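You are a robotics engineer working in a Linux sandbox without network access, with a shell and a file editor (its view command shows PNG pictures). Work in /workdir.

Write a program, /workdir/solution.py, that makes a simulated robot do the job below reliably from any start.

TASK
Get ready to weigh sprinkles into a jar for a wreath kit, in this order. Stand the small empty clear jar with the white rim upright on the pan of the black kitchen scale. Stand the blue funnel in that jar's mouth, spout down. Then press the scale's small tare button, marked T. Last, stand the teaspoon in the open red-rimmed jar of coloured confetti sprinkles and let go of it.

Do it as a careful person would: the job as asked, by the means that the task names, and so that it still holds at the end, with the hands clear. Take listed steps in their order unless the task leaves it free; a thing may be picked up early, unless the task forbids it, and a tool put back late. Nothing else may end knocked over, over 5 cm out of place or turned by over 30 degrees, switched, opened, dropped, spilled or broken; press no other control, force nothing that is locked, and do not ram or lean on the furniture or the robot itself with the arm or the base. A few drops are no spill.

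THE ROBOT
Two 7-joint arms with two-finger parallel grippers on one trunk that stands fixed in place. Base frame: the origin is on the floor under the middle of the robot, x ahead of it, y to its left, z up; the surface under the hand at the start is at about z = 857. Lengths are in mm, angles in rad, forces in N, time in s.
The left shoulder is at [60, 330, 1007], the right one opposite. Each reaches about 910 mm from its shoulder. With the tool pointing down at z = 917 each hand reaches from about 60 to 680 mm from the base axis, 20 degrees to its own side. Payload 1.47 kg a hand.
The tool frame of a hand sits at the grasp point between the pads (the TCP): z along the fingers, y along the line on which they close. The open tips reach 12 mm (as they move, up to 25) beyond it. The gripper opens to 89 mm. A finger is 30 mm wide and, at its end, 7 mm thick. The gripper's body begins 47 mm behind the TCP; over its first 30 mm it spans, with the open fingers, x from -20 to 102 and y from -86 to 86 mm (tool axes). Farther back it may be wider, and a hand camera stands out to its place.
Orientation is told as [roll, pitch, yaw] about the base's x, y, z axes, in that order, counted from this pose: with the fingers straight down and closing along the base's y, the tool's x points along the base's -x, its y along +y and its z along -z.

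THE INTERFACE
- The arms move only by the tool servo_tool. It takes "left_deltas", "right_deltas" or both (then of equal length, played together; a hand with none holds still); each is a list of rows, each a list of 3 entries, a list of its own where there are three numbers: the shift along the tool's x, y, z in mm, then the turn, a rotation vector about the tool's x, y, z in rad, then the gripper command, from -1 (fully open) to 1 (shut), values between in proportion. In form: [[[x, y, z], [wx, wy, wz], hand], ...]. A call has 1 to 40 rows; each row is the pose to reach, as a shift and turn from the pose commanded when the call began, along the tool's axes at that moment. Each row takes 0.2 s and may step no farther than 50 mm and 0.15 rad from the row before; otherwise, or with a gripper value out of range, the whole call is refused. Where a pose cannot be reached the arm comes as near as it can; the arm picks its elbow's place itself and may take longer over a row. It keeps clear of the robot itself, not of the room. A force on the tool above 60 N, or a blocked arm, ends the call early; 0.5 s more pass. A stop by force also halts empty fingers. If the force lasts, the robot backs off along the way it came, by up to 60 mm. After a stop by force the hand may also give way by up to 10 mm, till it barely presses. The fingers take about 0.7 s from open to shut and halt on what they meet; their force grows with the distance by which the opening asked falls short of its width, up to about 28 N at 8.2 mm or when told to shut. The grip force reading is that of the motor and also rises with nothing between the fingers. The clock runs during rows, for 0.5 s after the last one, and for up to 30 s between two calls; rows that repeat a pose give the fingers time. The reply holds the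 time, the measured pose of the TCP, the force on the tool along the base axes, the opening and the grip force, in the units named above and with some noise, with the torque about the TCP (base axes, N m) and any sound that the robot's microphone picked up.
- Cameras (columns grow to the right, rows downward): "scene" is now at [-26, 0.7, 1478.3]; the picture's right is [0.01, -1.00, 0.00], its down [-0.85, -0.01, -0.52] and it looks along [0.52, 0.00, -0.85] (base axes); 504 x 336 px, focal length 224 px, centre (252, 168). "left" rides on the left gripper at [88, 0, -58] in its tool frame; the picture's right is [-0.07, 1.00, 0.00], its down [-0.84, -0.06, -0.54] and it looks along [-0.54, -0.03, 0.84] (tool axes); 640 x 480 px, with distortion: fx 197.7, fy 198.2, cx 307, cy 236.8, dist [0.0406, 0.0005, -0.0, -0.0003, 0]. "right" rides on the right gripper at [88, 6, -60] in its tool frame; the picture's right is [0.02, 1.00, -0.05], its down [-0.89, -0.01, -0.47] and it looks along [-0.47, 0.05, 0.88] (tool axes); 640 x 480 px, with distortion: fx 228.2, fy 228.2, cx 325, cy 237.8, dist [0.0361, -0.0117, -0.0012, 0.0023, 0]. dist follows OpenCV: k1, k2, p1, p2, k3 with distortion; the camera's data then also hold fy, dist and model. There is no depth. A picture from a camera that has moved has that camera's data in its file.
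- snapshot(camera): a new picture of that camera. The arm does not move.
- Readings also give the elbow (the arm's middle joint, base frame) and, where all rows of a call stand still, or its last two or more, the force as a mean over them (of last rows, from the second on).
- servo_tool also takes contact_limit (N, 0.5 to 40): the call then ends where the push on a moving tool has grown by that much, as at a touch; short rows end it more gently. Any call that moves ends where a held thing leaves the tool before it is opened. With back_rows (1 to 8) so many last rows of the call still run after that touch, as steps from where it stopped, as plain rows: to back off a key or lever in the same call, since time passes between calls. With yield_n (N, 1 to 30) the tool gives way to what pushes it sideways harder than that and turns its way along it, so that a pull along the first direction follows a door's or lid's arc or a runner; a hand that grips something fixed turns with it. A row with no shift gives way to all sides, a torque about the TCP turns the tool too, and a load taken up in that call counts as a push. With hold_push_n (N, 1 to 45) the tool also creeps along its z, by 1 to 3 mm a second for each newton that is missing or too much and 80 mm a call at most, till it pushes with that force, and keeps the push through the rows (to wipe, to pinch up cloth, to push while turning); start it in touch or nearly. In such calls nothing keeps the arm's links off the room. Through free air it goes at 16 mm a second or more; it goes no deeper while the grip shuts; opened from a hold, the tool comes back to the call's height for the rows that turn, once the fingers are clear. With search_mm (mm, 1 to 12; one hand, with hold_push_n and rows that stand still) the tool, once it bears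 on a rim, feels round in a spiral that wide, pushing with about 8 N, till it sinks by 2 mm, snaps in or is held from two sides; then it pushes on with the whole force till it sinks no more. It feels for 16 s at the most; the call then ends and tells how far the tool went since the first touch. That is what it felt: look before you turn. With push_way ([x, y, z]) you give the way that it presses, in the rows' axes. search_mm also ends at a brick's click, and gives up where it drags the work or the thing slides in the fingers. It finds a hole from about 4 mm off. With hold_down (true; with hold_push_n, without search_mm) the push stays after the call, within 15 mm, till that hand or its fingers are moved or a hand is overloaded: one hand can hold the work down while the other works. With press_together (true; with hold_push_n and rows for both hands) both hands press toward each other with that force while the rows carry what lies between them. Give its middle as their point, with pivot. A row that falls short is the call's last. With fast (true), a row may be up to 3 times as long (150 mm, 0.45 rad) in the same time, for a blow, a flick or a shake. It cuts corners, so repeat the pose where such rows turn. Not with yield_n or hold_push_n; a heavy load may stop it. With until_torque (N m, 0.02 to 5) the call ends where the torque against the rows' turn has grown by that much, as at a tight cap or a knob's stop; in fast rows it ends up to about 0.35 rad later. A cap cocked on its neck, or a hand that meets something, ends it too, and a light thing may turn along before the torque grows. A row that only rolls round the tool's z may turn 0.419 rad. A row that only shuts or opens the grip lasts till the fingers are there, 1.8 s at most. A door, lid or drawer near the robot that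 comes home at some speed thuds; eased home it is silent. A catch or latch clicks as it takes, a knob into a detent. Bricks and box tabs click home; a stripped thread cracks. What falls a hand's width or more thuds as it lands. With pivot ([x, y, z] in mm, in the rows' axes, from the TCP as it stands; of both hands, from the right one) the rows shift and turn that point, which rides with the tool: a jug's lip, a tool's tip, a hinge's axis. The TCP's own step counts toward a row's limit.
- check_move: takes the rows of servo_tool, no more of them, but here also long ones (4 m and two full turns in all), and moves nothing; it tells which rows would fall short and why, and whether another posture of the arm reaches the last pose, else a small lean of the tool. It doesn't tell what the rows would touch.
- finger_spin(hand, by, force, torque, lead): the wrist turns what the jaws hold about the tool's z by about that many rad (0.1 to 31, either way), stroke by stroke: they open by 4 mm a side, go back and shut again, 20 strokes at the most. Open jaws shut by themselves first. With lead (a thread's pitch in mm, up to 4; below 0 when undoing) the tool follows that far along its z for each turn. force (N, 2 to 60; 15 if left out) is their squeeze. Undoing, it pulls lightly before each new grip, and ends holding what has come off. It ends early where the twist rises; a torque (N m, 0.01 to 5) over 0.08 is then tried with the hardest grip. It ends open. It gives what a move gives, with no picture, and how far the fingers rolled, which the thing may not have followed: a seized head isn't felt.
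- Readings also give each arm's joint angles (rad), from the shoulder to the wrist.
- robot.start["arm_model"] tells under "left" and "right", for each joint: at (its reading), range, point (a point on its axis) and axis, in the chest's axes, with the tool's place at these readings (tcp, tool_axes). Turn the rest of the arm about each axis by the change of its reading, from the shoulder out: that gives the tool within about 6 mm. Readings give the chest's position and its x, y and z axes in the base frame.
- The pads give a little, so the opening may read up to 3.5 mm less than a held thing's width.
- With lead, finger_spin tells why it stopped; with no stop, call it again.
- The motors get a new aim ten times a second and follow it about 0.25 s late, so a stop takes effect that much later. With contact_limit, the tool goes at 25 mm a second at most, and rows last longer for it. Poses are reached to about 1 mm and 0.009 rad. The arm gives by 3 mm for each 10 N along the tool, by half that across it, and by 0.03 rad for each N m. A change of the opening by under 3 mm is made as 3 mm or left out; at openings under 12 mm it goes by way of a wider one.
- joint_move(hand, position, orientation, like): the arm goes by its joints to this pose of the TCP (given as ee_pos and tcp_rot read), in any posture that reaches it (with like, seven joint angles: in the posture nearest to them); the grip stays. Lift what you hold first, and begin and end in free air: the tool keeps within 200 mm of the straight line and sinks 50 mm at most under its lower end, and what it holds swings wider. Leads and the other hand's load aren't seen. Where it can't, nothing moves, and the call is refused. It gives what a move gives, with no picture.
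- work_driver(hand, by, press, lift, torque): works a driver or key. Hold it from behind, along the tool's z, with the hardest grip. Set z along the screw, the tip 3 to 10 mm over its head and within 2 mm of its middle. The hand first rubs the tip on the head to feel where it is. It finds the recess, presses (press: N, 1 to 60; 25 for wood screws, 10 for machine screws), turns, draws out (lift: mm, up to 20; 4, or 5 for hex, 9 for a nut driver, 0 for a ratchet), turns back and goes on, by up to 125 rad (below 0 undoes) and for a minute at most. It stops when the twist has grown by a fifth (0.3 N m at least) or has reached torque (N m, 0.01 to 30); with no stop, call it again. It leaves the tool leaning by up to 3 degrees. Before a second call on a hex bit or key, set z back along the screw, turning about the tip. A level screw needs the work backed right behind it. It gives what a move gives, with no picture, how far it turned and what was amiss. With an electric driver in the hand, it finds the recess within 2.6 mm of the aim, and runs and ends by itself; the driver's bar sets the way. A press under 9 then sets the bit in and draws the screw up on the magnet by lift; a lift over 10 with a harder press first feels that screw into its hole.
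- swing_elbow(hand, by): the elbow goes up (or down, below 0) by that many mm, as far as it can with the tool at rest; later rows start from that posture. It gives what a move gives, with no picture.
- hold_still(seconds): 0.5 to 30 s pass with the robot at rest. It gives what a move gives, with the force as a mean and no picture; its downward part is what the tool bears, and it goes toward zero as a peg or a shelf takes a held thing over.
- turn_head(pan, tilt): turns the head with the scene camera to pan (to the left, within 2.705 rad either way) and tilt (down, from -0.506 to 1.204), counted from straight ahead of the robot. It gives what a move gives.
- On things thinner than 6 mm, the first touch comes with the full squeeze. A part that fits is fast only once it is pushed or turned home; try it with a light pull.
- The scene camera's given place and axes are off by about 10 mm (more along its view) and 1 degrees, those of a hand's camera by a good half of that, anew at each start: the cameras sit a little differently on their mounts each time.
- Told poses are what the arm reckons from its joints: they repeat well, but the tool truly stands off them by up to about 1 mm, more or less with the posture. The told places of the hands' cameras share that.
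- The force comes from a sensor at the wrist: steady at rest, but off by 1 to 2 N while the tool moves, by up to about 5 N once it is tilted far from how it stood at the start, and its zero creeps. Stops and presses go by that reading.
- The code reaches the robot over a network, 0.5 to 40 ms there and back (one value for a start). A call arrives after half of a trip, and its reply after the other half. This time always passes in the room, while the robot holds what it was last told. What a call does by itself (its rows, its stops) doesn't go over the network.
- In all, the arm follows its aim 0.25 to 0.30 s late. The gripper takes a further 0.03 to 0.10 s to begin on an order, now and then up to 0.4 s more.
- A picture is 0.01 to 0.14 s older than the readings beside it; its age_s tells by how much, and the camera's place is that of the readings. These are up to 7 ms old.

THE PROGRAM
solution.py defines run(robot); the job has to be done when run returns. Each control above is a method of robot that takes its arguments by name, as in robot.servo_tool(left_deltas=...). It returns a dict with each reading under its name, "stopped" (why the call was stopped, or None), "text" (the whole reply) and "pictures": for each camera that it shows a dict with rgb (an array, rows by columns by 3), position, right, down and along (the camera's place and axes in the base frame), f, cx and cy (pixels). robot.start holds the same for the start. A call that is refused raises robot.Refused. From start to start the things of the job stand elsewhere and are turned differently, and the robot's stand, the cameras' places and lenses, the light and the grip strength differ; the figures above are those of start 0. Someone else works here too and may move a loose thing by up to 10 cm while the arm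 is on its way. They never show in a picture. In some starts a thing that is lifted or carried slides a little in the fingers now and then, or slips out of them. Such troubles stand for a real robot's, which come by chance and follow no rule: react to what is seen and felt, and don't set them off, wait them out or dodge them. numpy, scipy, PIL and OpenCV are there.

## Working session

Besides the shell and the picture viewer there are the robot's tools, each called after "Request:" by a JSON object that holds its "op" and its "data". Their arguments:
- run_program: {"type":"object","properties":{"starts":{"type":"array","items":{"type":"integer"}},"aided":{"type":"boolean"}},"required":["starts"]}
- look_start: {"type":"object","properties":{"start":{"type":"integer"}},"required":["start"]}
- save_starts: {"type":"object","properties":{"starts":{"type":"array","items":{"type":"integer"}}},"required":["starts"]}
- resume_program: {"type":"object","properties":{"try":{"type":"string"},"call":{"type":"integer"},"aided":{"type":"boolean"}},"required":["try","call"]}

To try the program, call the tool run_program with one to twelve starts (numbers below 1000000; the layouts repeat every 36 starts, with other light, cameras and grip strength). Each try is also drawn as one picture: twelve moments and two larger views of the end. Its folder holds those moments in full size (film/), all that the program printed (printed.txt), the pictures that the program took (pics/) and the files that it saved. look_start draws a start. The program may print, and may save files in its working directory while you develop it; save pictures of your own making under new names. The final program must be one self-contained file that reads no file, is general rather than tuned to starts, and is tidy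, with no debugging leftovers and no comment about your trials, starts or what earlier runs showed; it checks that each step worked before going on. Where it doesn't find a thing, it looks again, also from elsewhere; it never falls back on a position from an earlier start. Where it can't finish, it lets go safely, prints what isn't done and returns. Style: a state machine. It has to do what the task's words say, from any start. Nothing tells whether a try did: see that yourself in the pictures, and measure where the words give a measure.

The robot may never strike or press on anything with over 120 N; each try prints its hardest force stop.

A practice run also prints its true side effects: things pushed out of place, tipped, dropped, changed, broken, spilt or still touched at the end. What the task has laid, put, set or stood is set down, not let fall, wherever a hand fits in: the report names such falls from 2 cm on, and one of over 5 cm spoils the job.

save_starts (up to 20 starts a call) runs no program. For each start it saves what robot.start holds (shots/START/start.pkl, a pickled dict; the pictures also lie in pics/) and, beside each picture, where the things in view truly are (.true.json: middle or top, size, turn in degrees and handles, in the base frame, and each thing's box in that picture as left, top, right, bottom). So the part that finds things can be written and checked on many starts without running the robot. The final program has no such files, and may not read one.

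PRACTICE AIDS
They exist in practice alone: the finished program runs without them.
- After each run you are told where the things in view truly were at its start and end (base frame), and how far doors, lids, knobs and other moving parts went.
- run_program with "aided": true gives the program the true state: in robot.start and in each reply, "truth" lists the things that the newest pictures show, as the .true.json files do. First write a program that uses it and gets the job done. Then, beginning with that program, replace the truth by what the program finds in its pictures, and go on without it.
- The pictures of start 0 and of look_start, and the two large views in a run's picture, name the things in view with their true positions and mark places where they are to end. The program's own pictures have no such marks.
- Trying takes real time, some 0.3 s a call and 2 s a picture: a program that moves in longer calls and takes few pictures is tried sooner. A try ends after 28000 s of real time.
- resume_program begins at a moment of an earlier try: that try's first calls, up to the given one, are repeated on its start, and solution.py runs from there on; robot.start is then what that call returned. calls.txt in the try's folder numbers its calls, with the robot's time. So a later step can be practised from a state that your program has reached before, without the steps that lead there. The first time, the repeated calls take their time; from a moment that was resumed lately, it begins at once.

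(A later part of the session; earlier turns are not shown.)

View /workdir/pics/a.png

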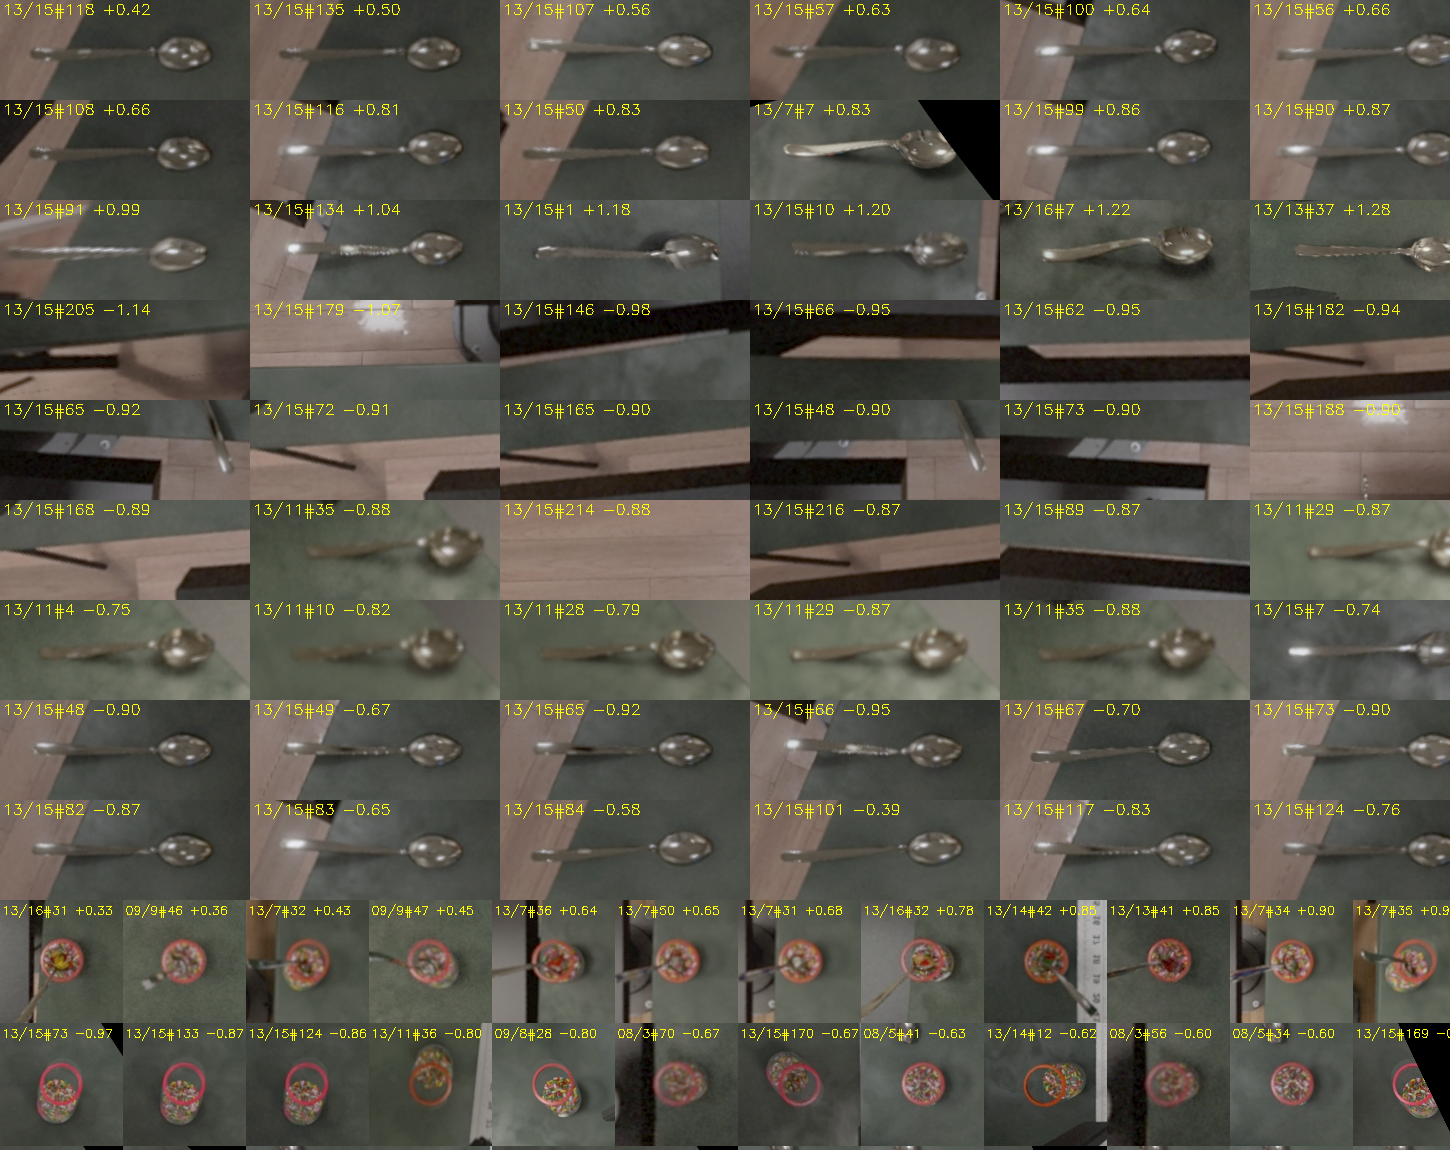

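```bash
cd /workdir && ls dev && wc -l dev/p*.py && cat dev/p0_head.py dev/p1_base.py
```

```text
__pycache__
cal003.pkl
crops.py
devsol.py
ds.py
ed.py
env.py
fake.py
ld.py
mont.py
p0_head.py
p1_base.py
p2_arm.py
p3_view.py
p4_calib.py
p5_find.py
p6_funnel.py
p7_bench.py
p8_job.py
pick.py
rec.py
t1.py
t10.py
t11.py
t12.py
t13.py
t2.py
t3.py
t4.py
t5.py
t6.py
t7.py
t8.py
t9.py
tags.py
wrap.py
x.py
x1.py
x2.py
x3.py
xsol.py
    2 dev/p0_head.py
  191 dev/p1_base.py
  165 dev/p2_arm.py
   95 dev/p3_view.py
   91 dev/p4_calib.py
  187 dev/p5_find.py
  123 dev/p6_funnel.py
  279 dev/p7_bench.py
  488 dev/p8_job.py
    7 dev/pick.py
 1628 total
"""Sets up jar, funnel, tare and teaspoon for weighing sprinkles, as a state machine."""

import contextlib
import enum
import itertools
from dataclasses import dataclass

import cv2
import numpy as np
from scipy import ndimage, optimize, spatial
from scipy.spatial.transform import Rotation

UP = np.array([0.0, 0.0, 1.0])
TOOL_DOWN = np.diag([-1.0, 1.0, -1.0])
FULL_OPENING = 89.0
DEG = np.pi / 180
STILL = 10.0  # a thing that is seen within so many mm of its place has not been moved
MAT_GREY = 140.0  # pictures are balanced so that the cutting mat has this grey

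# Shapes of the things in their own axes, in mm.
MAT_THICKNESS = 2.0
JAR_RADIUS, JAR_HEIGHT, RIM_HEIGHT = 26.0, 60.0, 47.5  # both jars; origin at the foot
SCALE_HALF, SCALE_HEIGHT = np.array([85.0, 110.0]), 18.0  # origin in the middle of the top
PAN, PAN_HALF = np.array([0.0, 18.0, 0.0]), np.array([73.0, 70.0])
DISPLAY, DISPLAY_HALF = np.array([0.0, -86.0, 0.0]), np.array([30.3, 12.3])
BUTTON = np.array([55.0, -86.0, 2.5])
FUNNEL_RADIUS, FUNNEL_NECK, FUNNEL_LENGTH = 57.5, 70.0, 125.0  # z from the mouth to the spout
FUNNEL_FLARE = 36 * DEG
SPOON_PROFILE = ((-70, -45, 20, 30, 70), (1.5, 3.0, 13.0, 11.0, 7.0))  # height along x, bowl at +x
SPOON_TIP = np.array([70.0, 0.0, 7.0])


class Setback(Exception):
    """A step did not work out; the state machine looks again and retries."""


class NoWay(Setback):
    """No way was found for a move, so the arm did not make it."""


# ---------------------------------------------------------------- geometry

def unit(v):
    return v / np.linalg.norm(v, axis=-1, keepdims=True)


def heading(angle):
    return np.array([np.cos(angle), np.sin(angle), 0.0])


def bearing(v):
    return float(np.arctan2(v[1], v[0]))


def wrap(angle):
    return (angle + np.pi) % (2 * np.pi) - np.pi


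def turn(rotation_vector):
    return Rotation.from_rotvec(rotation_vector).as_matrix()


def angle_between(a, b):
    return float(np.arccos(np.clip(unit(a) @ unit(b), -1, 1)))


def swing(a, b):
    """The smallest rotation that takes direction a to direction b."""
    normal = np.cross(a, b)
    return turn(normal / (np.linalg.norm(normal) + 1e-12) * angle_between(a, b))


def level_distance(a, b):
    return float(np.hypot(a[0] - b[0], a[1] - b[1]))


def at_height(point, z):
    return np.array([point[0], point[1], z])


def axes_from(z, x_hint):
    """Axes as columns, with the given z and with x as near to the hint as can be."""
    z = unit(z)
    y = unit(np.cross(z, x_hint))
    return np.column_stack([np.cross(y, z), y, z])


def leaning_tool(azimuth, lean):
    """Tool axes with the fingers leaning towards the azimuth and the camera on that side."""
    return axes_from(np.sin(lean) * heading(azimuth) - np.cos(lean) * UP,
                     np.cos(lean) * heading(azimuth) + np.sin(lean) * UP)


@dataclass(frozen=True)
class Pose:
    p: np.ndarray
    R: np.ndarray

    def __matmul__(self, other):
        return Pose(self.p + self.R @ other.p, self.R @ other.R)

    def inverse(self):
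        return Pose(-self.R.T @ self.p, self.R.T)

    def apply(self, points):
        return np.asarray(points, float) @ self.R.T + self.p

    def shifted(self, offset):
        return Pose(self.p + offset, self.R)

    def backed(self, distance):
        return self.shifted(-distance * self.R[:, 2])

    def turned(self, rotation, about):
        return Pose(about + rotation @ (self.p - about), rotation @ self.R)


# ---------------------------------------------------------------- kinematics

class Chain:
    """Forward and inverse kinematics of one arm, for many postures at once."""

    # Spheres (x, y, z, radius) in the tool's axes that cover wrist, gripper and camera.
    HAND = np.array([[0, 0, -250, 55], [0, 0, -200, 50], [0, 0, -155, 50], [0, 17, -112, 38],
                     [0, -17, -112, 38], [0, 25, -68, 30], [0, -25, -68, 30], [-38, 0, -98, 30],
                     [55, 0, -105, 20], [88, 0, -76, 27]], float)

    def __init__(self, model, chest):
        self.at = np.array(model["at"])
        self.low, self.high = np.array(model["range"]).T
        self.points = chest.apply(model["point"])
        self.axes = unit(np.array(model["axis"])) @ chest.R.T
        self.tool = chest @ Pose(np.array(model["tcp"]), np.array(model["tool_axes"]).T)
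        self.shoulder = self.points[0]

    def forward(self, q):
        """TCP positions, tool axes, joint points and joint axes for postures q (n by 7)."""
        rotation = np.broadcast_to(np.eye(3), (len(q), 3, 3))
        shift = np.zeros((len(q), 3))
        points, axes = [], []
        for point, axis, change in zip(self.points, self.axes, (q - self.at).T):
            points.append(rotation @ point + shift)
            axes.append(rotation @ axis)
            rotation = rotation @ turn(change[:, None] * axis)
            shift = points[-1] - rotation @ point
        return (rotation @ self.tool.p + shift, rotation @ self.tool.R,
                np.stack(points, 1), np.stack(axes, 1))

    def solve(self, poses, seeds, steps=30):
        """Postures for the poses, each reached from its seed, and which of them are exact."""
        goal_p = np.array([pose.p for pose in poses])
        goal_R = np.array([pose.R for pose in poses])
        q = np.array(seeds, float)
        for _ in range(steps):
            p, R, points, axes = self.forward(q)
            twist = Rotation.from_matrix(goal_R @ R.transpose(0, 2, 1)).as_rotvec()
            error = np.concatenate([(goal_p - p) / 300, twist], 1)
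            columns = np.concatenate([np.cross(axes, p[:, None] - points) / 300, axes], 2)
            normal = columns.transpose(0, 2, 1) @ columns + 1e-3 * np.eye(6)
            step = (columns @ np.linalg.solve(normal, error[..., None]))[..., 0]
            step /= np.maximum(1, np.abs(step).max(1, keepdims=True) / 0.4)
            q = np.clip(q + step, self.low + 0.03, self.high - 0.03)
        return q, np.abs(error).max(1) < 3e-3

    def seeds(self, pose):
        """Elbow-up postures that face the pose, with the wrist turned in several ways."""
        facing = bearing(pose.backed(200).p - self.shoulder) * self.axes[0][2]
        return [[facing + swivel, -0.4, -swivel, 1.7, roll, 1.3, spin]
                for swivel, roll in ((0, 0), (0.7, 0), (-0.7, 0), (0, 1.4), (0, -1.4))
                for spin in (-2.0, 0.0, 2.0)]

    def spheres(self, q, opening=FULL_OPENING):
        """Centres (n by m by 3) and radii of spheres that cover the arm from elbow to knuckles."""
        p, R, points, _ = self.forward(q)
        knuckles = [[0, side * (28 + 0.38 * opening), -48 - 0.18 * opening, 24] for side in (-1, 1)]
        shape = np.vstack([self.HAND, knuckles])
        hand = p[:, None] + shape[:, :3] @ R.transpose(0, 2, 1)
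        share = np.linspace(0, 1, 5)[None, :, None]
        forearm = points[:, 3:4] * (1 - share) + points[:, 4:5] * share
        return (np.concatenate([forearm, hand], 1),
                np.concatenate([[80, 80, 70, 65, 65], shape[:, 3]]))

    def strain(self, q):
        """How awkward the postures are: near the joints' ends, stretched out or elbow low."""
        margin = np.minimum(q - self.low, self.high - q)
        _, _, points, _ = self.forward(q)
        reach = np.linalg.norm(points[:, 4] - self.shoulder, axis=1)
        elbow_height = points[:, 3, 2] - self.shoulder[2]
        return ((np.maximum(0, 1 - margin / 0.45) ** 2).sum(1) * 6
                + (np.maximum(0, reach - 600) / 30) ** 2
                + (np.maximum(0, 260 - reach) / 40) ** 2
                + (np.maximum(0, 120 - elbow_height) / 80) ** 2
                + 0.3 * q[:, 2] ** 2 + 0.1 * q[:, 4] ** 2)
```

```bash
cd /workdir && cat dev/p2_arm.py dev/p3_view.py
```

```text
def post_distance(points, posts):
    """How far each point is from the nearest of some upright cylinders."""
    distance = np.full(points.shape[:-1], np.inf)
    for centre, radius, top in posts:
        aside = np.linalg.norm(points[..., :2] - centre[:2], axis=-1) - radius
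        above = points[..., 2] - top
        distance = np.minimum(distance, np.hypot(np.maximum(aside, 0), np.maximum(above, 0)))
    return distance


@dataclass
class Room:
    """What an arm keeps clear of: a floor, posts (centre, radius, top) and the other arm."""
    floor: float
    posts: list
    other_centres: np.ndarray
    other_radii: np.ndarray

    def clearance(self, centres, radii):
        gap = np.minimum(centres[..., 2] - self.floor, post_distance(centres, self.posts)) - radii
        for centre, radius in zip(self.other_centres, self.other_radii):
            gap = np.minimum(gap, np.linalg.norm(centres - centre, axis=-1) - radius - radii)
        return gap.min(-1)


def between(a, b, share):
    twist = Rotation.from_matrix(a.R.T @ b.R).as_rotvec()
    return Pose(a.p + share * (b.p - a.p), a.R @ turn(share * twist))


def rate_routes(chain, routes, opening, room, near, from_near):
    """Cost and first posture of each route, a list of poses joined by straight moves."""
    seeds = [[near] if from_near else [near, *chain.seeds(route[0])] for route in routes]
    each = len(seeds[0])
    first, exact = chain.solve([route[0] for route in routes for _ in range(each)],
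                               np.concatenate(seeds))
    detour = 0.02 * ((first - near) ** 2).sum(1)
    rank = (chain.strain(first) + detour + 1e3 * ~exact).reshape(-1, each)
    kept = min(each, 5)
    chosen = (np.argsort(rank)[:, :2 * kept:2] + each * np.arange(len(routes))[:, None]).ravel()
    first, cost = first[chosen], np.where(exact[chosen], 0, np.inf)
    q = first
    stops = [(0, 0, 0)] + [(k, k + 1, share) for k in range(len(routes[0]) - 1)
                           for share in (0.25, 0.5, 0.75, 1)]
    for a, b, share in stops:
        poses = [between(route[a], route[b], share) for route in routes]
        q, exact = chain.solve([pose for pose in poses for _ in range(kept)], q, 7)
        gap = room.clearance(*chain.spheres(q, opening))
        crowding = (np.maximum(0, 25 - gap) / 12) ** 2
        cost = np.maximum(cost, np.where(exact & (gap > 0), chain.strain(q) + crowding, np.inf))
    cost = (cost + detour[chosen]).reshape(-1, kept)
    best = cost.argmin(1)
    return cost.min(1), first.reshape(-1, kept, 7)[np.arange(len(routes)), best]


# ---------------------------------------------------------------- the robot

class Link:
    """Calls the robot and keeps its newest readings."""

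    def __init__(self, robot):
        self.robot = robot
        self.readings = dict(robot.start)

    def call(self, control, **arguments):
        try:
            reply = getattr(self.robot, control)(**arguments)
        except self.robot.Refused as refusal:
            raise NoWay(f"{control} was refused: {refusal}") from refusal
        self.readings.update(reply)
        return reply


@dataclass
class Load:
    """A held thing."""
    name: str
    grasp: Pose  # the thing in the tool's axes
    widths: tuple  # least and greatest opening of fingers that hold it properly
    taken_at: Pose
    use: enum.Enum  # the state that goes on with it
    retries: int = 3
    slipped: bool = False


class Arm:
    """One arm with its gripper and its camera."""

    def __init__(self, link, side):
        self.link, self.side = link, side
        start = link.readings
        chest = Pose(np.array(start["chest position"]), np.array(start["chest axes"]).T)
        self.chain = Chain(start["arm_model"][side], chest)
        self.opening = FULL_OPENING
        self.mount_error = np.zeros(6)
        self.cast = np.ones(3)
        self.load = None

    def reading(self, name):
        return np.array(self.link.readings[f"{self.side}_{name}"], float)

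    @property
    def pose(self):
        rotation = Rotation.from_euler("xyz", self.reading("tcp_rot")).as_matrix()
        return Pose(self.reading("ee_pos"), rotation @ TOOL_DOWN)

    @property
    def posture(self):
        return self.reading("joint angles")

    @property
    def width(self):
        return float(self.reading("grip_width"))

    def command(self, control, **arguments):
        """Runs a control and checks the load; returns why the control was stopped, if it was."""
        stopped, load = self.link.call(control, **arguments)["stopped"], self.load
        if load and ("left the tool" in str(stopped)
                     or not load.widths[0] < self.width < load.widths[1]):
            load.slipped = True
            raise Setback(f"the {load.name} slipped from the {self.side} hand")
        return stopped

    def look(self):
        self.command("hold_still", seconds=0.5)
        picture = self.link.call("snapshot", camera=self.side)["pictures"][self.side]
        return View(picture, self.mount_error, self.pose, self.width, self.cast)

    def servo(self, steps, **options):
        """Plays rows given as (shift, turn, opening); returns why they were stopped, if so."""
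        rows = [[[float(v) for v in shift], [float(v) for v in twist],
                 float(np.clip(1 - 2 * opening / FULL_OPENING, -1, 1))]
                for shift, twist, opening in steps]
        return self.command("servo_tool", **{f"{self.side}_deltas": rows}, **options)

    def slide(self, goal, step=30.0, turn_step=0.11, **options):
        """Moves straight to the goal; returns why it stopped short, if it did."""
        change = self.pose.inverse() @ goal
        twist = Rotation.from_matrix(change.R).as_rotvec()
        count = max(np.linalg.norm(change.p) / step, np.linalg.norm(twist) / turn_step)
        shares = np.linspace(0, 1, min(int(count) + 2, 40))[1:]
        return self.servo([(s * change.p, s * twist, self.opening) for s in [*shares, 1]],
                          **options)

    def move(self, goal, **options):
        stopped = self.slide(goal, **options)
        if stopped or np.linalg.norm(self.pose.p - goal.p) > 8:
            raise Setback(f"the {self.side} hand fell short of its goal ({stopped})")

    def grip(self, opening, rows=1):
        """Drives the fingers to an opening, the more slowly the more rows it takes."""
        still = np.zeros(3)
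        openings = np.linspace(self.width, opening, rows + 1)[1:]
        self.opening = opening
        self.servo([(still, still, value) for value in [*openings, opening]])

    def swing_to(self, goal, posture):
        """Goes to the goal by the joints."""
        angles = Rotation.from_matrix(goal.R @ TOOL_DOWN).as_euler("xyz")
        stopped = self.command("joint_move", hand=self.side, position=goal.p.tolist(),
                               orientation=angles.tolist(), like=posture.tolist())
        if stopped:
            raise Setback(f"the {self.side} arm was stopped on its way ({stopped})")


# ---------------------------------------------------------------- pictures

@dataclass
class Sheet:
    """A square level sheet in the room, sampled like a picture: columns along x, rows along y."""
    centre: np.ndarray
    reach: float
    pitch: float

    @property
    def size(self):
        return 2 * int(self.reach / self.pitch) + 1

    def to_room(self, pixels):
        offset = (np.asarray(pixels, float) - self.size // 2) * self.pitch
        return self.centre + np.concatenate([offset, np.zeros_like(offset[..., :1])], -1)

    def to_pixels(self, points):
        return (np.asarray(points) - self.centre)[..., :2] / self.pitch + self.size // 2

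    def points(self):
        return self.to_room(np.stack(np.meshgrid(*[np.arange(self.size)] * 2), -1))


class View:
    """A picture with its camera; for a hand camera also the tool's pose and opening."""

    def __init__(self, picture, mount_error=np.zeros(6), tool=None, opening=0.0, cast=1.0):
        self.rgb = np.clip(np.rint(picture["rgb"] / cast), 0, 255).astype(np.uint8)
        self.picture, self.tool, self.opening = picture, tool, opening
        self.matrix = np.array([[picture["f"], 0, picture["cx"] - 0.5],
                                [0, picture.get("fy", picture["f"]), picture["cy"] - 0.5],
                                [0, 0, 1]], float)
        self.distortion = np.array(picture.get("dist", np.zeros(5)), float)
        self.told = Pose(np.array(picture["position"], float),
                         axes_from(np.array(picture["along"]), np.array(picture["right"])))
        self.camera = self.told @ Pose(mount_error[:3], turn(mount_error[3:]))

    def corrected(self, mount_error, cast):
        return View(self.picture, mount_error, self.tool, self.opening, cast)

    def project(self, points):
        """Pixels of points in the room; far outside the picture for what the lens can't see."""
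        local = (np.asarray(points, float) - self.camera.p) @ self.camera.R
        depth = np.maximum(local[..., 2], 1e-3)
        x, y = local[..., 0] / depth, local[..., 1] / depth
        limit = np.maximum(1, np.hypot(x, y) / 2.2)
        x, y = x / limit, y / limit
        k1, k2, p1, p2, k3 = self.distortion
        r2 = x * x + y * y
        gain = 1 + r2 * (k1 + r2 * (k2 + r2 * k3))
        bent = np.stack([x * gain + 2 * p1 * x * y + p2 * (r2 + 2 * x * x),
                         y * gain + 2 * p2 * x * y + p1 * (r2 + 2 * y * y)], -1)
        bent *= np.minimum(limit, 20)[..., None]
        return bent * self.matrix.diagonal()[:2] + self.matrix[:2, 2]

    def local_rays(self, pixels):
        flat = cv2.undistortPointsIter(np.asarray(pixels, float).reshape(-1, 1, 2), self.matrix,
                                       self.distortion, None, None,
                                       (cv2.TERM_CRITERIA_COUNT, 20, 0))[:, 0]
        return unit(np.column_stack([flat, np.ones(len(flat))]))

    def on_level(self, pixels, z):
        """Where the rays through the pixels meet the level z."""
        rays = self.local_rays(pixels) @ self.camera.R.T
        return self.camera.p + rays * ((z - self.camera.p[2]) / np.minimum(rays[:, 2:], -1e-6))

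    def sample(self, image, points, border=0):
        """Values of an image of this view at points in the room (an array n by m by 3)."""
        pixels = self.project(points).astype(np.float32)
        return cv2.remap(image, pixels[..., 0], pixels[..., 1], cv2.INTER_LINEAR,
                         borderValue=border)

    def unhidden(self):
        """Mask of the pixels that the hand's own fingers and body don't cover."""
        mask = np.full(self.rgb.shape[:2], 255, np.uint8)
        if self.tool is None:
            return mask
        half, tip = self.opening / 2, 27 - 12 * (self.opening / FULL_OPENING) ** 2
        boxes = [((-22, 22), (-95, 95), (-75, -45))]
        for side in (-1, 1):
            boxes += [((-18, 18), (side * (half - 2), side * (half + 13)), (-50, tip)),
                      ((-20, 20), (side * (half - 2), side * (half + 27)), (-60, tip - 40)),
                      ((-20, 20), (side * (half - 2), side * (half + 50)), (-65, tip - 54))]
        for box in boxes:
            corners = self.project(self.tool.apply(list(itertools.product(*box))))
            cv2.fillConvexPoly(mask, cv2.convexHull(corners.astype(np.int32)), 0)
        return mask

    def from_above(self, sheet):
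        """The picture laid onto a sheet, and the mask of what of the sheet it shows."""
        layers = self.sample(np.dstack([self.rgb, self.unhidden()]), sheet.points())
        return np.ascontiguousarray(layers[..., :3]), layers[..., 3] == 255
```

```bash
cd /workdir && cat dev/p5_find.py
```

```text
# ---------------------------------------------------------------- finding flat patterns

class Pattern:
    """Probes in a thing's own axes: at each, a feature is stronger than at two points beside it.

    The probes come in parts, and a match is as good as its weakest part.
    """

    def __init__(self, parts, feature, contrast, pitch, turns=1):
        self.parts, self.feature, self.contrast = parts, feature, contrast
        self.pitch, self.turns = pitch, turns
        self.probes = np.concatenate(parts)

    def image(self, view, distance, sharpness):
        """The feature, smoothed to suit the distance, and NaN where the hand is in the way."""
        per_mm = view.matrix[0, 0] / distance
        image = blur(self.feature(view.rgb) / self.contrast, max(0.4, sharpness * per_mm))
        return np.where(view.unhidden() > 0, image, np.nan).astype(np.float32)

    @staticmethod
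    def evidence(on, one, other):
        return cv2.patchNaNs(np.clip(on - np.maximum(one, other), -0.5, 1), 0)

    def search(self, view, centre, reach, allowed):
        """Score (up to 1) and pose of the best match at an allowed place on the centre's level."""
        height = float(np.median(self.probes[..., 2]))
        margin = int(np.abs(self.probes[..., :2]).max() * 1.42 / self.pitch) + 2
        inner = Sheet(centre, reach, self.pitch)
        outer = Sheet(centre + height * UP, (inner.size // 2 + margin + 0.5) * self.pitch,
                      self.pitch)
        image = self.image(view, view.camera.p[2] - outer.centre[2], 0.45 * self.pitch)
        flat = view.sample(image, outer.points(), np.nan)
        barred = ~allowed(inner.points())

        def scores(part):
            corners = np.rint(part[..., :2] / self.pitch).astype(int) + margin
            return sum(self.evidence(*(flat[y:y + inner.size, x:x + inner.size] for x, y in probe))
                       for probe in corners) / len(part)

        best = (-np.inf, None)
        for yaw in np.linspace(0, 2 * np.pi, self.turns, endpoint=False):
            rotation = turn(yaw * UP)
            weakest = np.min([scores(part @ rotation.T) for part in self.parts], axis=0)
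            _, top, _, pixel = cv2.minMaxLoc(weakest - barred)
            if top > best[0]:
                best = (top, Pose(inner.to_room(pixel), rotation))
        return best

    def score(self, view, image, pose):
        return min(float(self.evidence(*view.sample(image, pose.apply(part), np.nan).T).mean())
                   for part in self.parts)

    def refine(self, view, pose):
        """Score and pose of the best match close to a pose, on the same level."""
        image = self.image(view, np.linalg.norm(view.camera.p - pose.p), 0.5)

        def moved(change):
            return Pose(pose.p + [change[0], change[1], 0], turn(change[2] / 60 * UP) @ pose.R)

        def misfit(change):
            on, one, other = view.sample(image, moved(change).apply(self.probes), np.nan).T
            return -np.nansum(np.arcsinh(on - one) + np.arcsinh(on - other))

        simplex = np.vstack([np.zeros(3), 1.5 * np.eye(3)])
        change = optimize.minimize(misfit, np.zeros(3), method="Nelder-Mead",
                                   options={"initial_simplex": simplex, "xatol": 0.05}).x
        return self.score(view, image, moved(change)), moved(change)


def brightness(rgb):
    return np.log(grey(rgb) + 8)


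def not_black(rgb):
    return np.minimum(brightness(rgb[..., 2:]), np.log(0.55 * MAT_GREY))


def redness(rgb):
    colour = rgb.astype(np.float32) + 8
    return np.log(colour[..., 0] / np.maximum(colour[..., 1], colour[..., 2]))


def unless_red(rgb, feature):
    return np.where(blur((redness(rgb) > 0.35).astype(np.float32), 4) > 0.35, np.nan, feature)


def whiteness(rgb):
    return unless_red(rgb, np.maximum(brightness(rgb[..., 1:]), np.log(0.4 * MAT_GREY)))


def sheen(rgb):
    """Steel is lighter or warmer than the green table; the mat and what is blue count as table."""
    red, green, blue = np.moveaxis(rgb.astype(np.float32) + 8, -1, 0)
    patches, _ = ndimage.label(grey(rgb) > 0.54 * MAT_GREY)
    mat = (patches > 0) & (np.bincount(patches.ravel())[patches] > 5000)
    steel = 0.6 * brightness(rgb) + 2.5 * np.log(red / green)
    return unless_red(rgb, np.where(mat | (blur(blue / red, 1) > 1.15), 2.1, steel))


def circle(radius, z, count=32):
    angles = np.linspace(0, 2 * np.pi, count, endpoint=False)
    return np.column_stack([radius * np.cos(angles), radius * np.sin(angles), np.full(count, z)])


def rim_probes():
    return np.stack([circle(radius, RIM_HEIGHT) for radius in (22.5, 18.0, 27.0)], 1)


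def edge_probes(centre, half_size, step, counts):
    """Probes along a rectangle that is brighter inside, or outside where step is below 0."""
    probes = []
    for axis, side in itertools.product((0, 1), (-1, 1)):
        normal, along = side * np.eye(3)[axis], np.eye(3)[1 - axis]
        for share in np.linspace(-0.75, 0.75, counts[axis]):
            edge = centre + half_size[axis] * normal + share * half_size[1 - axis] * along
            probes.append([edge - step * normal, edge + step * normal, edge + step * normal])
    return np.array(probes)


def line_probes(points, offsets):
    points, offsets = np.array(points, float), np.array(offsets, float)
    return np.stack([points, points + offsets, points - offsets], 1)


def scale_probes():
    """Two parts: the scale's outline, and its display, logo and button."""
    logo = [[x, 90, 0] for x in np.linspace(-18, 18, 6)]
    return [edge_probes(np.zeros(3), SCALE_HALF + 4, -11, (6, 5)),
            np.concatenate([edge_probes(DISPLAY, DISPLAY_HALF, 4.5, (3, 6)),
                            line_probes(logo, [0, 10, 0]),
                            line_probes([BUTTON] * 2, [[9, 0, 0], [0, 9, 0]])])]


def spoon_probes():
    """Three parts: along the spoon's handle, round its bowl and at its ends."""
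    def point(x, y):
        return [x, y, np.interp(x, *SPOON_PROFILE)]

    stations = [(x, np.interp(x, (-70, 20), (8.5, 6.5))) for x in np.linspace(-65, 17, 18)]
    stations += zip(np.linspace(-62, 10, 12), itertools.cycle((11, 14, 17, 20)))
    handle = [[point(x, 0), point(x, aside), point(x, -aside)] for x, aside in stations]
    bowl = [[point(47 + (19 + out) * np.cos(angle), (10.5 + out) * np.sin(angle))
             for out in (0, 9, 12)] for angle in np.linspace(-2.5, 2.5, 16)]
    ends = [[point(x, 0), point(-76, 0), point(-80, 0)] for x in (-67, -65, -63, -60)]
    ends += [[point(x, y), point(76, y), point(80, y)] for x in (54, 62) for y in (-4, 4)]
    return [np.array(part) for part in (handle, bowl, ends)]


WHITE_RIM = Pattern([rim_probes()], whiteness, 0.08, 1.0)
RED_RIM = Pattern([rim_probes()], redness, 0.25, 1.5)
SCALE_TOP = Pattern(scale_probes(), not_black, 0.35, 3.0, 90)
SCALE_DISPLAY = Pattern([edge_probes(DISPLAY, DISPLAY_HALF, 1.4, (6, 12))], brightness, 0.5, 1.0)
SPOON = Pattern(spoon_probes(), sheen, 0.25, 2.0, 90)
HANDLES = [Pattern([SPOON.probes[:12]], feature, 0.25, 2.0) for feature in (sheen, brightness)]


def spoon_over(foot, azimuth, tilt, tip):
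    """A spoon, bowl down and tilted, with its tip at a place in a jar's turned axes."""
    facing = turn(azimuth * UP)
    axes = facing @ turn([0, 90 * DEG - tilt, 0])
    return Pose(foot + facing @ tip - axes @ SPOON_TIP, axes)


def handle_score(view, foot):
    """How well (up to 1) a light or dark streak fits a handle that leans out of the jar there."""
    spoons = [spoon_over(foot, azimuth * DEG, tilt * DEG, [18, aside, 2])
              for azimuth in range(0, 360, 4) for tilt in (28, 33, 38) for aside in (-5, 0, 5)]
    images = [handle.image(view, view.camera.p[2] - foot[2] - 90, 0.7) for handle in HANDLES]
    return max(handle.score(view, shade, spoon) for handle, image in zip(HANDLES, images)
               for shade in (image, -image) for spoon in spoons)


def display_reads_zero(view, scale):
    """Whether the display is down to a single digit; None if it is hidden or in a glare."""
    x, y = np.meshgrid(np.arange(-27, 27.1, 0.5), np.arange(-9, 9.1, 0.5))
    points = scale.apply(DISPLAY + np.dstack([x, y, 0 * x]))
    shade = view.sample(grey(view.rgb), points)
    ink = 1 - shade / np.percentile(shade, 80)
    frame = view.sample(grey(view.rgb), scale.apply(edge_probes(DISPLAY, DISPLAY_HALF, 4, (3, 9))))
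    if (view.sample(view.unhidden(), points).min() < 255 or (ink > 0.3).mean() > 0.45
            or frame[:, 1].max() > 0.8 * np.median(shade)):
        return None
    columns = np.sort(ink, axis=0)[-6:].mean(0)
    written = x[0][columns > 0.55 * columns.max()]
    return bool(written.max() - written.min() < 34)
```

```bash
cd /workdir && cat dev/p7_bench.py
```

```text
# ---------------------------------------------------------------- moving and looking about

@dataclass
class Option:
    """One way to do a step: an arm, the poses it goes through, and how much it is disliked."""
    arm: Arm
    route: list
    penalty: float = 0.0
    opening: float = FULL_OPENING
    posture: np.ndarray = None


def in_work_area(points):
    return (points[..., 0] > 120) & (points[..., 0] < 860) & (np.abs(points[..., 1]) < 640)


def viewpoint(target, azimuth, lean, distance):
    """The tool pose from which the hand camera faces the target."""
    axes = leaning_tool(azimuth, lean)
    sight = np.array([88.0, 0.0, -58.0]) + distance * np.array([-0.5, 0.0, 0.866])
    return Pose(target - axes @ sight, axes)


def displacement(name, before, after):
    """How far a thing has moved, leaving out turns that don't show."""
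    marks = {"jar": [[0, 0, 0], JAR_HEIGHT * UP], "sprinkles": [[0, 0, 0]],
             "funnel": [[0, 0, 0], FUNNEL_TIP]}.get(name, [[-60, 0, 0], [60, 0, 0]])
    return float(np.linalg.norm(after.apply(marks) - before.apply(marks), axis=1).max())


class Bench:
    """Both arms and what is known of the table and the things on it."""

    # Patterns to search and to refine with, height of the thing's origin, least score.
    LOOKS = {"jar": (WHITE_RIM, WHITE_RIM, MAT_THICKNESS, 0.5),
             "sprinkles": (RED_RIM, RED_RIM, 0.0, 0.5),
             "scale": (SCALE_TOP, SCALE_DISPLAY, MAT_THICKNESS + SCALE_HEIGHT, 0.55),
             "spoon": (SPOON, SPOON, 0.0, 0.6)}
    BEYOND_DOUBT = 1.15  # a score so many times the least one ends a search
    # Upright cylinders that cover each thing: a point of it, the radius, the rise over the point.
    BULK = {"jar": [([0, 0, 30], 28, 30)],
            "sprinkles": [([0, 0, 30], 28, 30)],
            "spoon": [([-55, 0, 0], 15, 4), ([0, 0, 0], 15, 12), ([48, 0, 0], 22, 14)],
            "scale": [([x, y, 0], 48, 2) for x in (-44, 44) for y in (-70, -24, 24, 70)],
            "funnel": [(point, 20, 5) for point in [*circle(45, 0, 12), [62, 0, 0]]]
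            + [([0, 0, z], radius, 8) for z, radius in ((0, 40), (30, 40), (65, 25), (120, 10))]}
    SEARCH_SPOTS = ((340, 60), (340, 340), (600, 280), (620, 0), (600, -260), (330, -330))

    def __init__(self, robot):
        self.link = Link(robot)
        self.left, self.right = self.arms = [Arm(self.link, side) for side in ("left", "right")]
        self.table = 857.0
        self.things = {}
        self.last_places = {}
        self.variety = 0.0
        self.dice = np.random.default_rng(0)
        self.parking = {}
        for arm in self.arms:
            spot = np.array([350, np.sign(arm.chain.shoulder[1]) * 510, self.table + 300])
            pose = Pose(spot, leaning_tool(0, 5 * DEG))
            posture = arm.chain.solve([pose], arm.chain.seeds(pose)[1:2])[0][0]
            self.parking[arm] = Option(arm, [pose], posture=posture)

    def other(self, arm):
        return self.right if arm is self.left else self.left

    def on_pan(self, point, margin=0.0):
        offset = self.things["scale"].inverse().apply(point) - PAN
        return bool((np.abs(offset[:2]) < PAN_HALF - margin).all() and offset[2] > -9)

    def off_scale(self, points):
        """How far points lie outside the scale's outline, seen from above."""
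        if "scale" not in self.things:
            return np.inf
        return (np.abs(self.things["scale"].inverse().apply(points)[..., :2]) - SCALE_HALF).max(-1)

    # ---- planning

    def posts(self, *ignored):
        held = [arm.load.name for arm in self.arms if arm.load]
        return [(pose.apply(point), radius, pose.apply(point)[2] + rise)
                for name, pose in self.things.items() if name not in (*ignored, *held)
                for point, radius, rise in self.BULK[name]]

    def room(self, arm, *ignored):
        parked = self.parking[self.other(arm)]
        centres, radii = parked.arm.chain.spheres(parked.posture[None])
        shoulders = [(each.chain.shoulder, 70, each.chain.shoulder[2] + 70) for each in self.arms]
        return Room(self.table, self.posts(*ignored) + shoulders, centres[0], radii)

    def cramped(self, grip, opening, name):
        """A penalty for fingers that come near other things than the one they take."""
        corners = [[x, side * (opening / 2 + thickness), z] for x in (-15, 15) for side in (-1, 1)
                   for z, thickness in ((18, 8), (-25, 16))]
        return max(0.0, 10 - post_distance(grip.apply(corners), self.posts(name)).min())

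    def carry_height(self, start, end, radius):
        """The level that clears all things beside the straight way from start to end."""
        line = np.linspace(start, end, 25)
        tops = [top for centre, size, top in self.posts()
                if np.linalg.norm((line - centre)[:, :2], axis=1).min() < size + radius]
        return max([self.table, *tops]) + 25

    def rate(self, options, *ignored, from_here=False):
        """The cost of each option; each is also given the posture to begin it in."""
        costs = np.full(len(options), np.inf)
        for arm in self.arms:
            own = [k for k, option in enumerate(options) if option.arm is arm]
            if own:
                costs[own], postures = rate_routes(
                    arm.chain, [options[k].route for k in own], options[0].opening,
                    self.room(arm, *ignored), arm.posture, from_here)
                for k, posture in zip(own, postures):
                    options[k].posture = posture
        return costs + [option.penalty + self.variety * self.dice.random() for option in options]

    def choose(self, options, *ignored, from_here=False):
        costs = self.rate(options, *ignored, from_here=from_here)
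        if not np.isfinite(costs).any():
            raise NoWay("no clear way to do the step is in reach")
        return options[int(np.argmin(costs))]

    # ---- moving

    def overhead(self, arm, pose, posture):
        """A pose and posture over the given ones, high enough to swing about in."""
        height = max(pose.p[2], self.table + (290 if arm.load else 235))
        inward = heading(bearing(arm.chain.shoulder - pose.p))
        poses = [Pose(at_height(pose.p, height) + pull * inward, pose.R)
                 for pull in (0, 30, 60, 100, 150)]
        postures, exact = arm.chain.solve(poses, [posture] * len(poses))
        crowding = np.maximum(0, 20 - self.room(arm).clearance(*arm.chain.spheres(postures))) / 4
        best = np.argmin(arm.chain.strain(postures) + crowding + 1e3 * ~exact + range(len(poses)))
        return poses[best], postures[best]

    def swing_over(self, arm, pose, posture, splits=2):
        """Goes by the joints; in two halves where the robot finds no way in one."""
        try:
            arm.swing_to(pose, posture)
        except NoWay:
            if not splits:
                raise
            halfway = (arm.posture + posture) / 2
            (place,), (axes,), _, _ = arm.chain.forward(halfway[None])
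            self.swing_over(arm, *self.overhead(arm, Pose(place, axes), halfway), splits - 1)
            self.swing_over(arm, pose, posture, splits - 1)

    def go_to(self, option):
        """Brings the option's arm to the start of its route, straight if that is close by."""
        arm, goal = option.arm, option.route[0]
        postures = np.linspace(arm.posture, option.posture, 8)
        room = self.room(arm)
        if (np.abs(option.posture - arm.posture).max() > 0.5
                or room.clearance(*arm.chain.spheres(postures, option.opening)).min() < 0
                or room.clearance(np.linspace(arm.pose.p, goal.p, 10), 30.0) < 0):
            pose, _ = self.overhead(arm, arm.pose, arm.posture)
            if pose.p[2] > arm.pose.p[2] + 5:
                arm.move(pose)
            self.swing_over(arm, *self.overhead(arm, goal, option.posture))
        if not arm.load and arm.opening != option.opening:
            arm.grip(option.opening)
        if (np.linalg.norm(arm.pose.p - goal.p) > 2
                or np.abs(option.posture - arm.posture).max() > 0.02):
            arm.move(goal)

    def park(self, arm):
        if np.linalg.norm(arm.pose.p - self.parking[arm].route[0].p) > 20:
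            self.go_to(self.parking[arm])

    def withdraw(self, arm):
        """Frees an empty hand from whatever it has met, and parks it."""
        if arm.width > arm.opening + 2.5:
            arm.grip(min(arm.width + 20, FULL_OPENING), rows=5)
        if arm.pose.p[2] < self.table + 200:
            arm.slide(arm.pose.backed(50), step=8)
        self.park(arm)

    def begin(self, options, *ignored):
        """Picks the best option, parks the other arm and goes to the start of the route."""
        option = self.choose(options, *ignored)
        self.park(self.other(option.arm))
        self.go_to(option)
        return option

    # ---- looking

    def look_down(self, target, distance, sideways=0.0):
        """A picture of the target from above, taken by a free hand."""
        options = [Option(arm, [viewpoint(target, bearing(target - arm.chain.shoulder) + sideways
                                          + skew * DEG, lean * DEG, distance)],
                          abs(lean - (10 if sideways else 25)) / 40 + abs(skew) / 100
                          + level_distance(arm.pose.p, target) / 1000)
                   for arm in self.arms if not arm.load
                   for lean in (-10, 10, 25, 45) for skew in (-40, 0, 40)]
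        return self.begin(options).arm.look()

    def look_round(self, target, distance):
        """Pictures of the target from three sides, each taken only when it is asked for."""
        return (self.look_down(target, distance, sideways * DEG) for sideways in (0, 60, -60))

    def sight(self, name, view, near=None):
        """How surely the view shows the thing (1 and more is sure), and its pose."""
        centre, reach = (view.camera.p, 300.0) if near is None else (near, 130.0)
        if name == "funnel":
            agreement, pose = find_funnel(view, self.table, in_work_area)
            return agreement / 0.7, pose
        rough, fine, height, least = self.LOOKS[name]
        score, pose = rough.search(
            view, at_height(centre, self.table + height), reach,
            lambda points: in_work_area(points) & (name == "scale" or self.off_scale(points) > 24))
        if name == "jar" and "scale" in self.things:
            raised_score, raised = rough.search(view, self.things["scale"].p, 140.0,
                                                lambda points: self.off_scale(points) < 0)
            if raised_score > score - 0.15:
                score, pose = raised_score, raised
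        fine_score, pose = fine.refine(view, pose)
        return min(score, fine_score) / least, pose

    def update(self, name, view):
        """Finds the thing near where it was; returns how far it is from there, or infinity."""
        before = self.things[name]
        if name == "scale":
            score, pose = SCALE_DISPLAY.refine(view, before)
            if score > 0.55 and level_distance(pose.apply(DISPLAY), before.apply(DISPLAY)) < 5:
                return 0.0
        sureness, pose = self.sight(name, view, before.p)
        if sureness < 1:
            return np.inf
        self.things[name] = pose
        return displacement(name, before, pose)

    def lose(self, name):
        if name in self.things:
            self.last_places[name] = self.things.pop(name).p

    def pose_of(self, name):
        """The thing's pose; if it is lost, it is looked for where it was, then all over."""
        if name in self.things:
            return self.things[name]
        spots = [at_height(spot, self.table) for spot in self.SEARCH_SPOTS]
        if name in self.last_places:
            near = at_height(self.last_places[name], self.table)
            spots = sorted([near, *spots], key=lambda spot: level_distance(spot, near))
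        sweeps = [[(spots[0], 290, sideways * DEG) for sideways in (0, 60)]
                  + [(spot, 340, 0.0) for spot in spots[1:]],
                  [(spot, 300, -60 * DEG) for spot in spots]]
        for sweep in sweeps:
            best = (0.0, None)
            for look in sweep:
                best = max(best, self.sight(name, self.look_down(*look)), key=lambda seen: seen[0])
                if best[0] > self.BEYOND_DOUBT:
                    break
            if best[0] >= 1:
                self.things[name] = best[1]
                return best[1]
        raise Setback(f"the {name} is nowhere to be seen")

    def close_in(self, name, options_for, *ignored):
        """Goes before the thing until a look shows it in place; returns arm and fitted route."""
        seen_from_elsewhere = False
        for _ in range(5):
            before = self.pose_of(name)
            try:
                option = self.begin(list(options_for(before)), *ignored)
            except NoWay:
                self.lose(name)
                raise
            moved = self.update(name, option.arm.look())
            if moved < STILL or (moved == np.inf and seen_from_elsewhere):
                after = self.things[name]
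                rotation = after.R @ before.R.T if name == "spoon" else np.eye(3)
                return option.arm, [pose.turned(rotation, before.p).shifted(after.p - before.p)
                                    for pose in option.route]
            if moved == np.inf:
                self.lose(name)
                seen_from_elsewhere = displacement(name, before, self.pose_of(name)) < STILL
        raise Setback(f"the {name} does not stay where it is seen")
```

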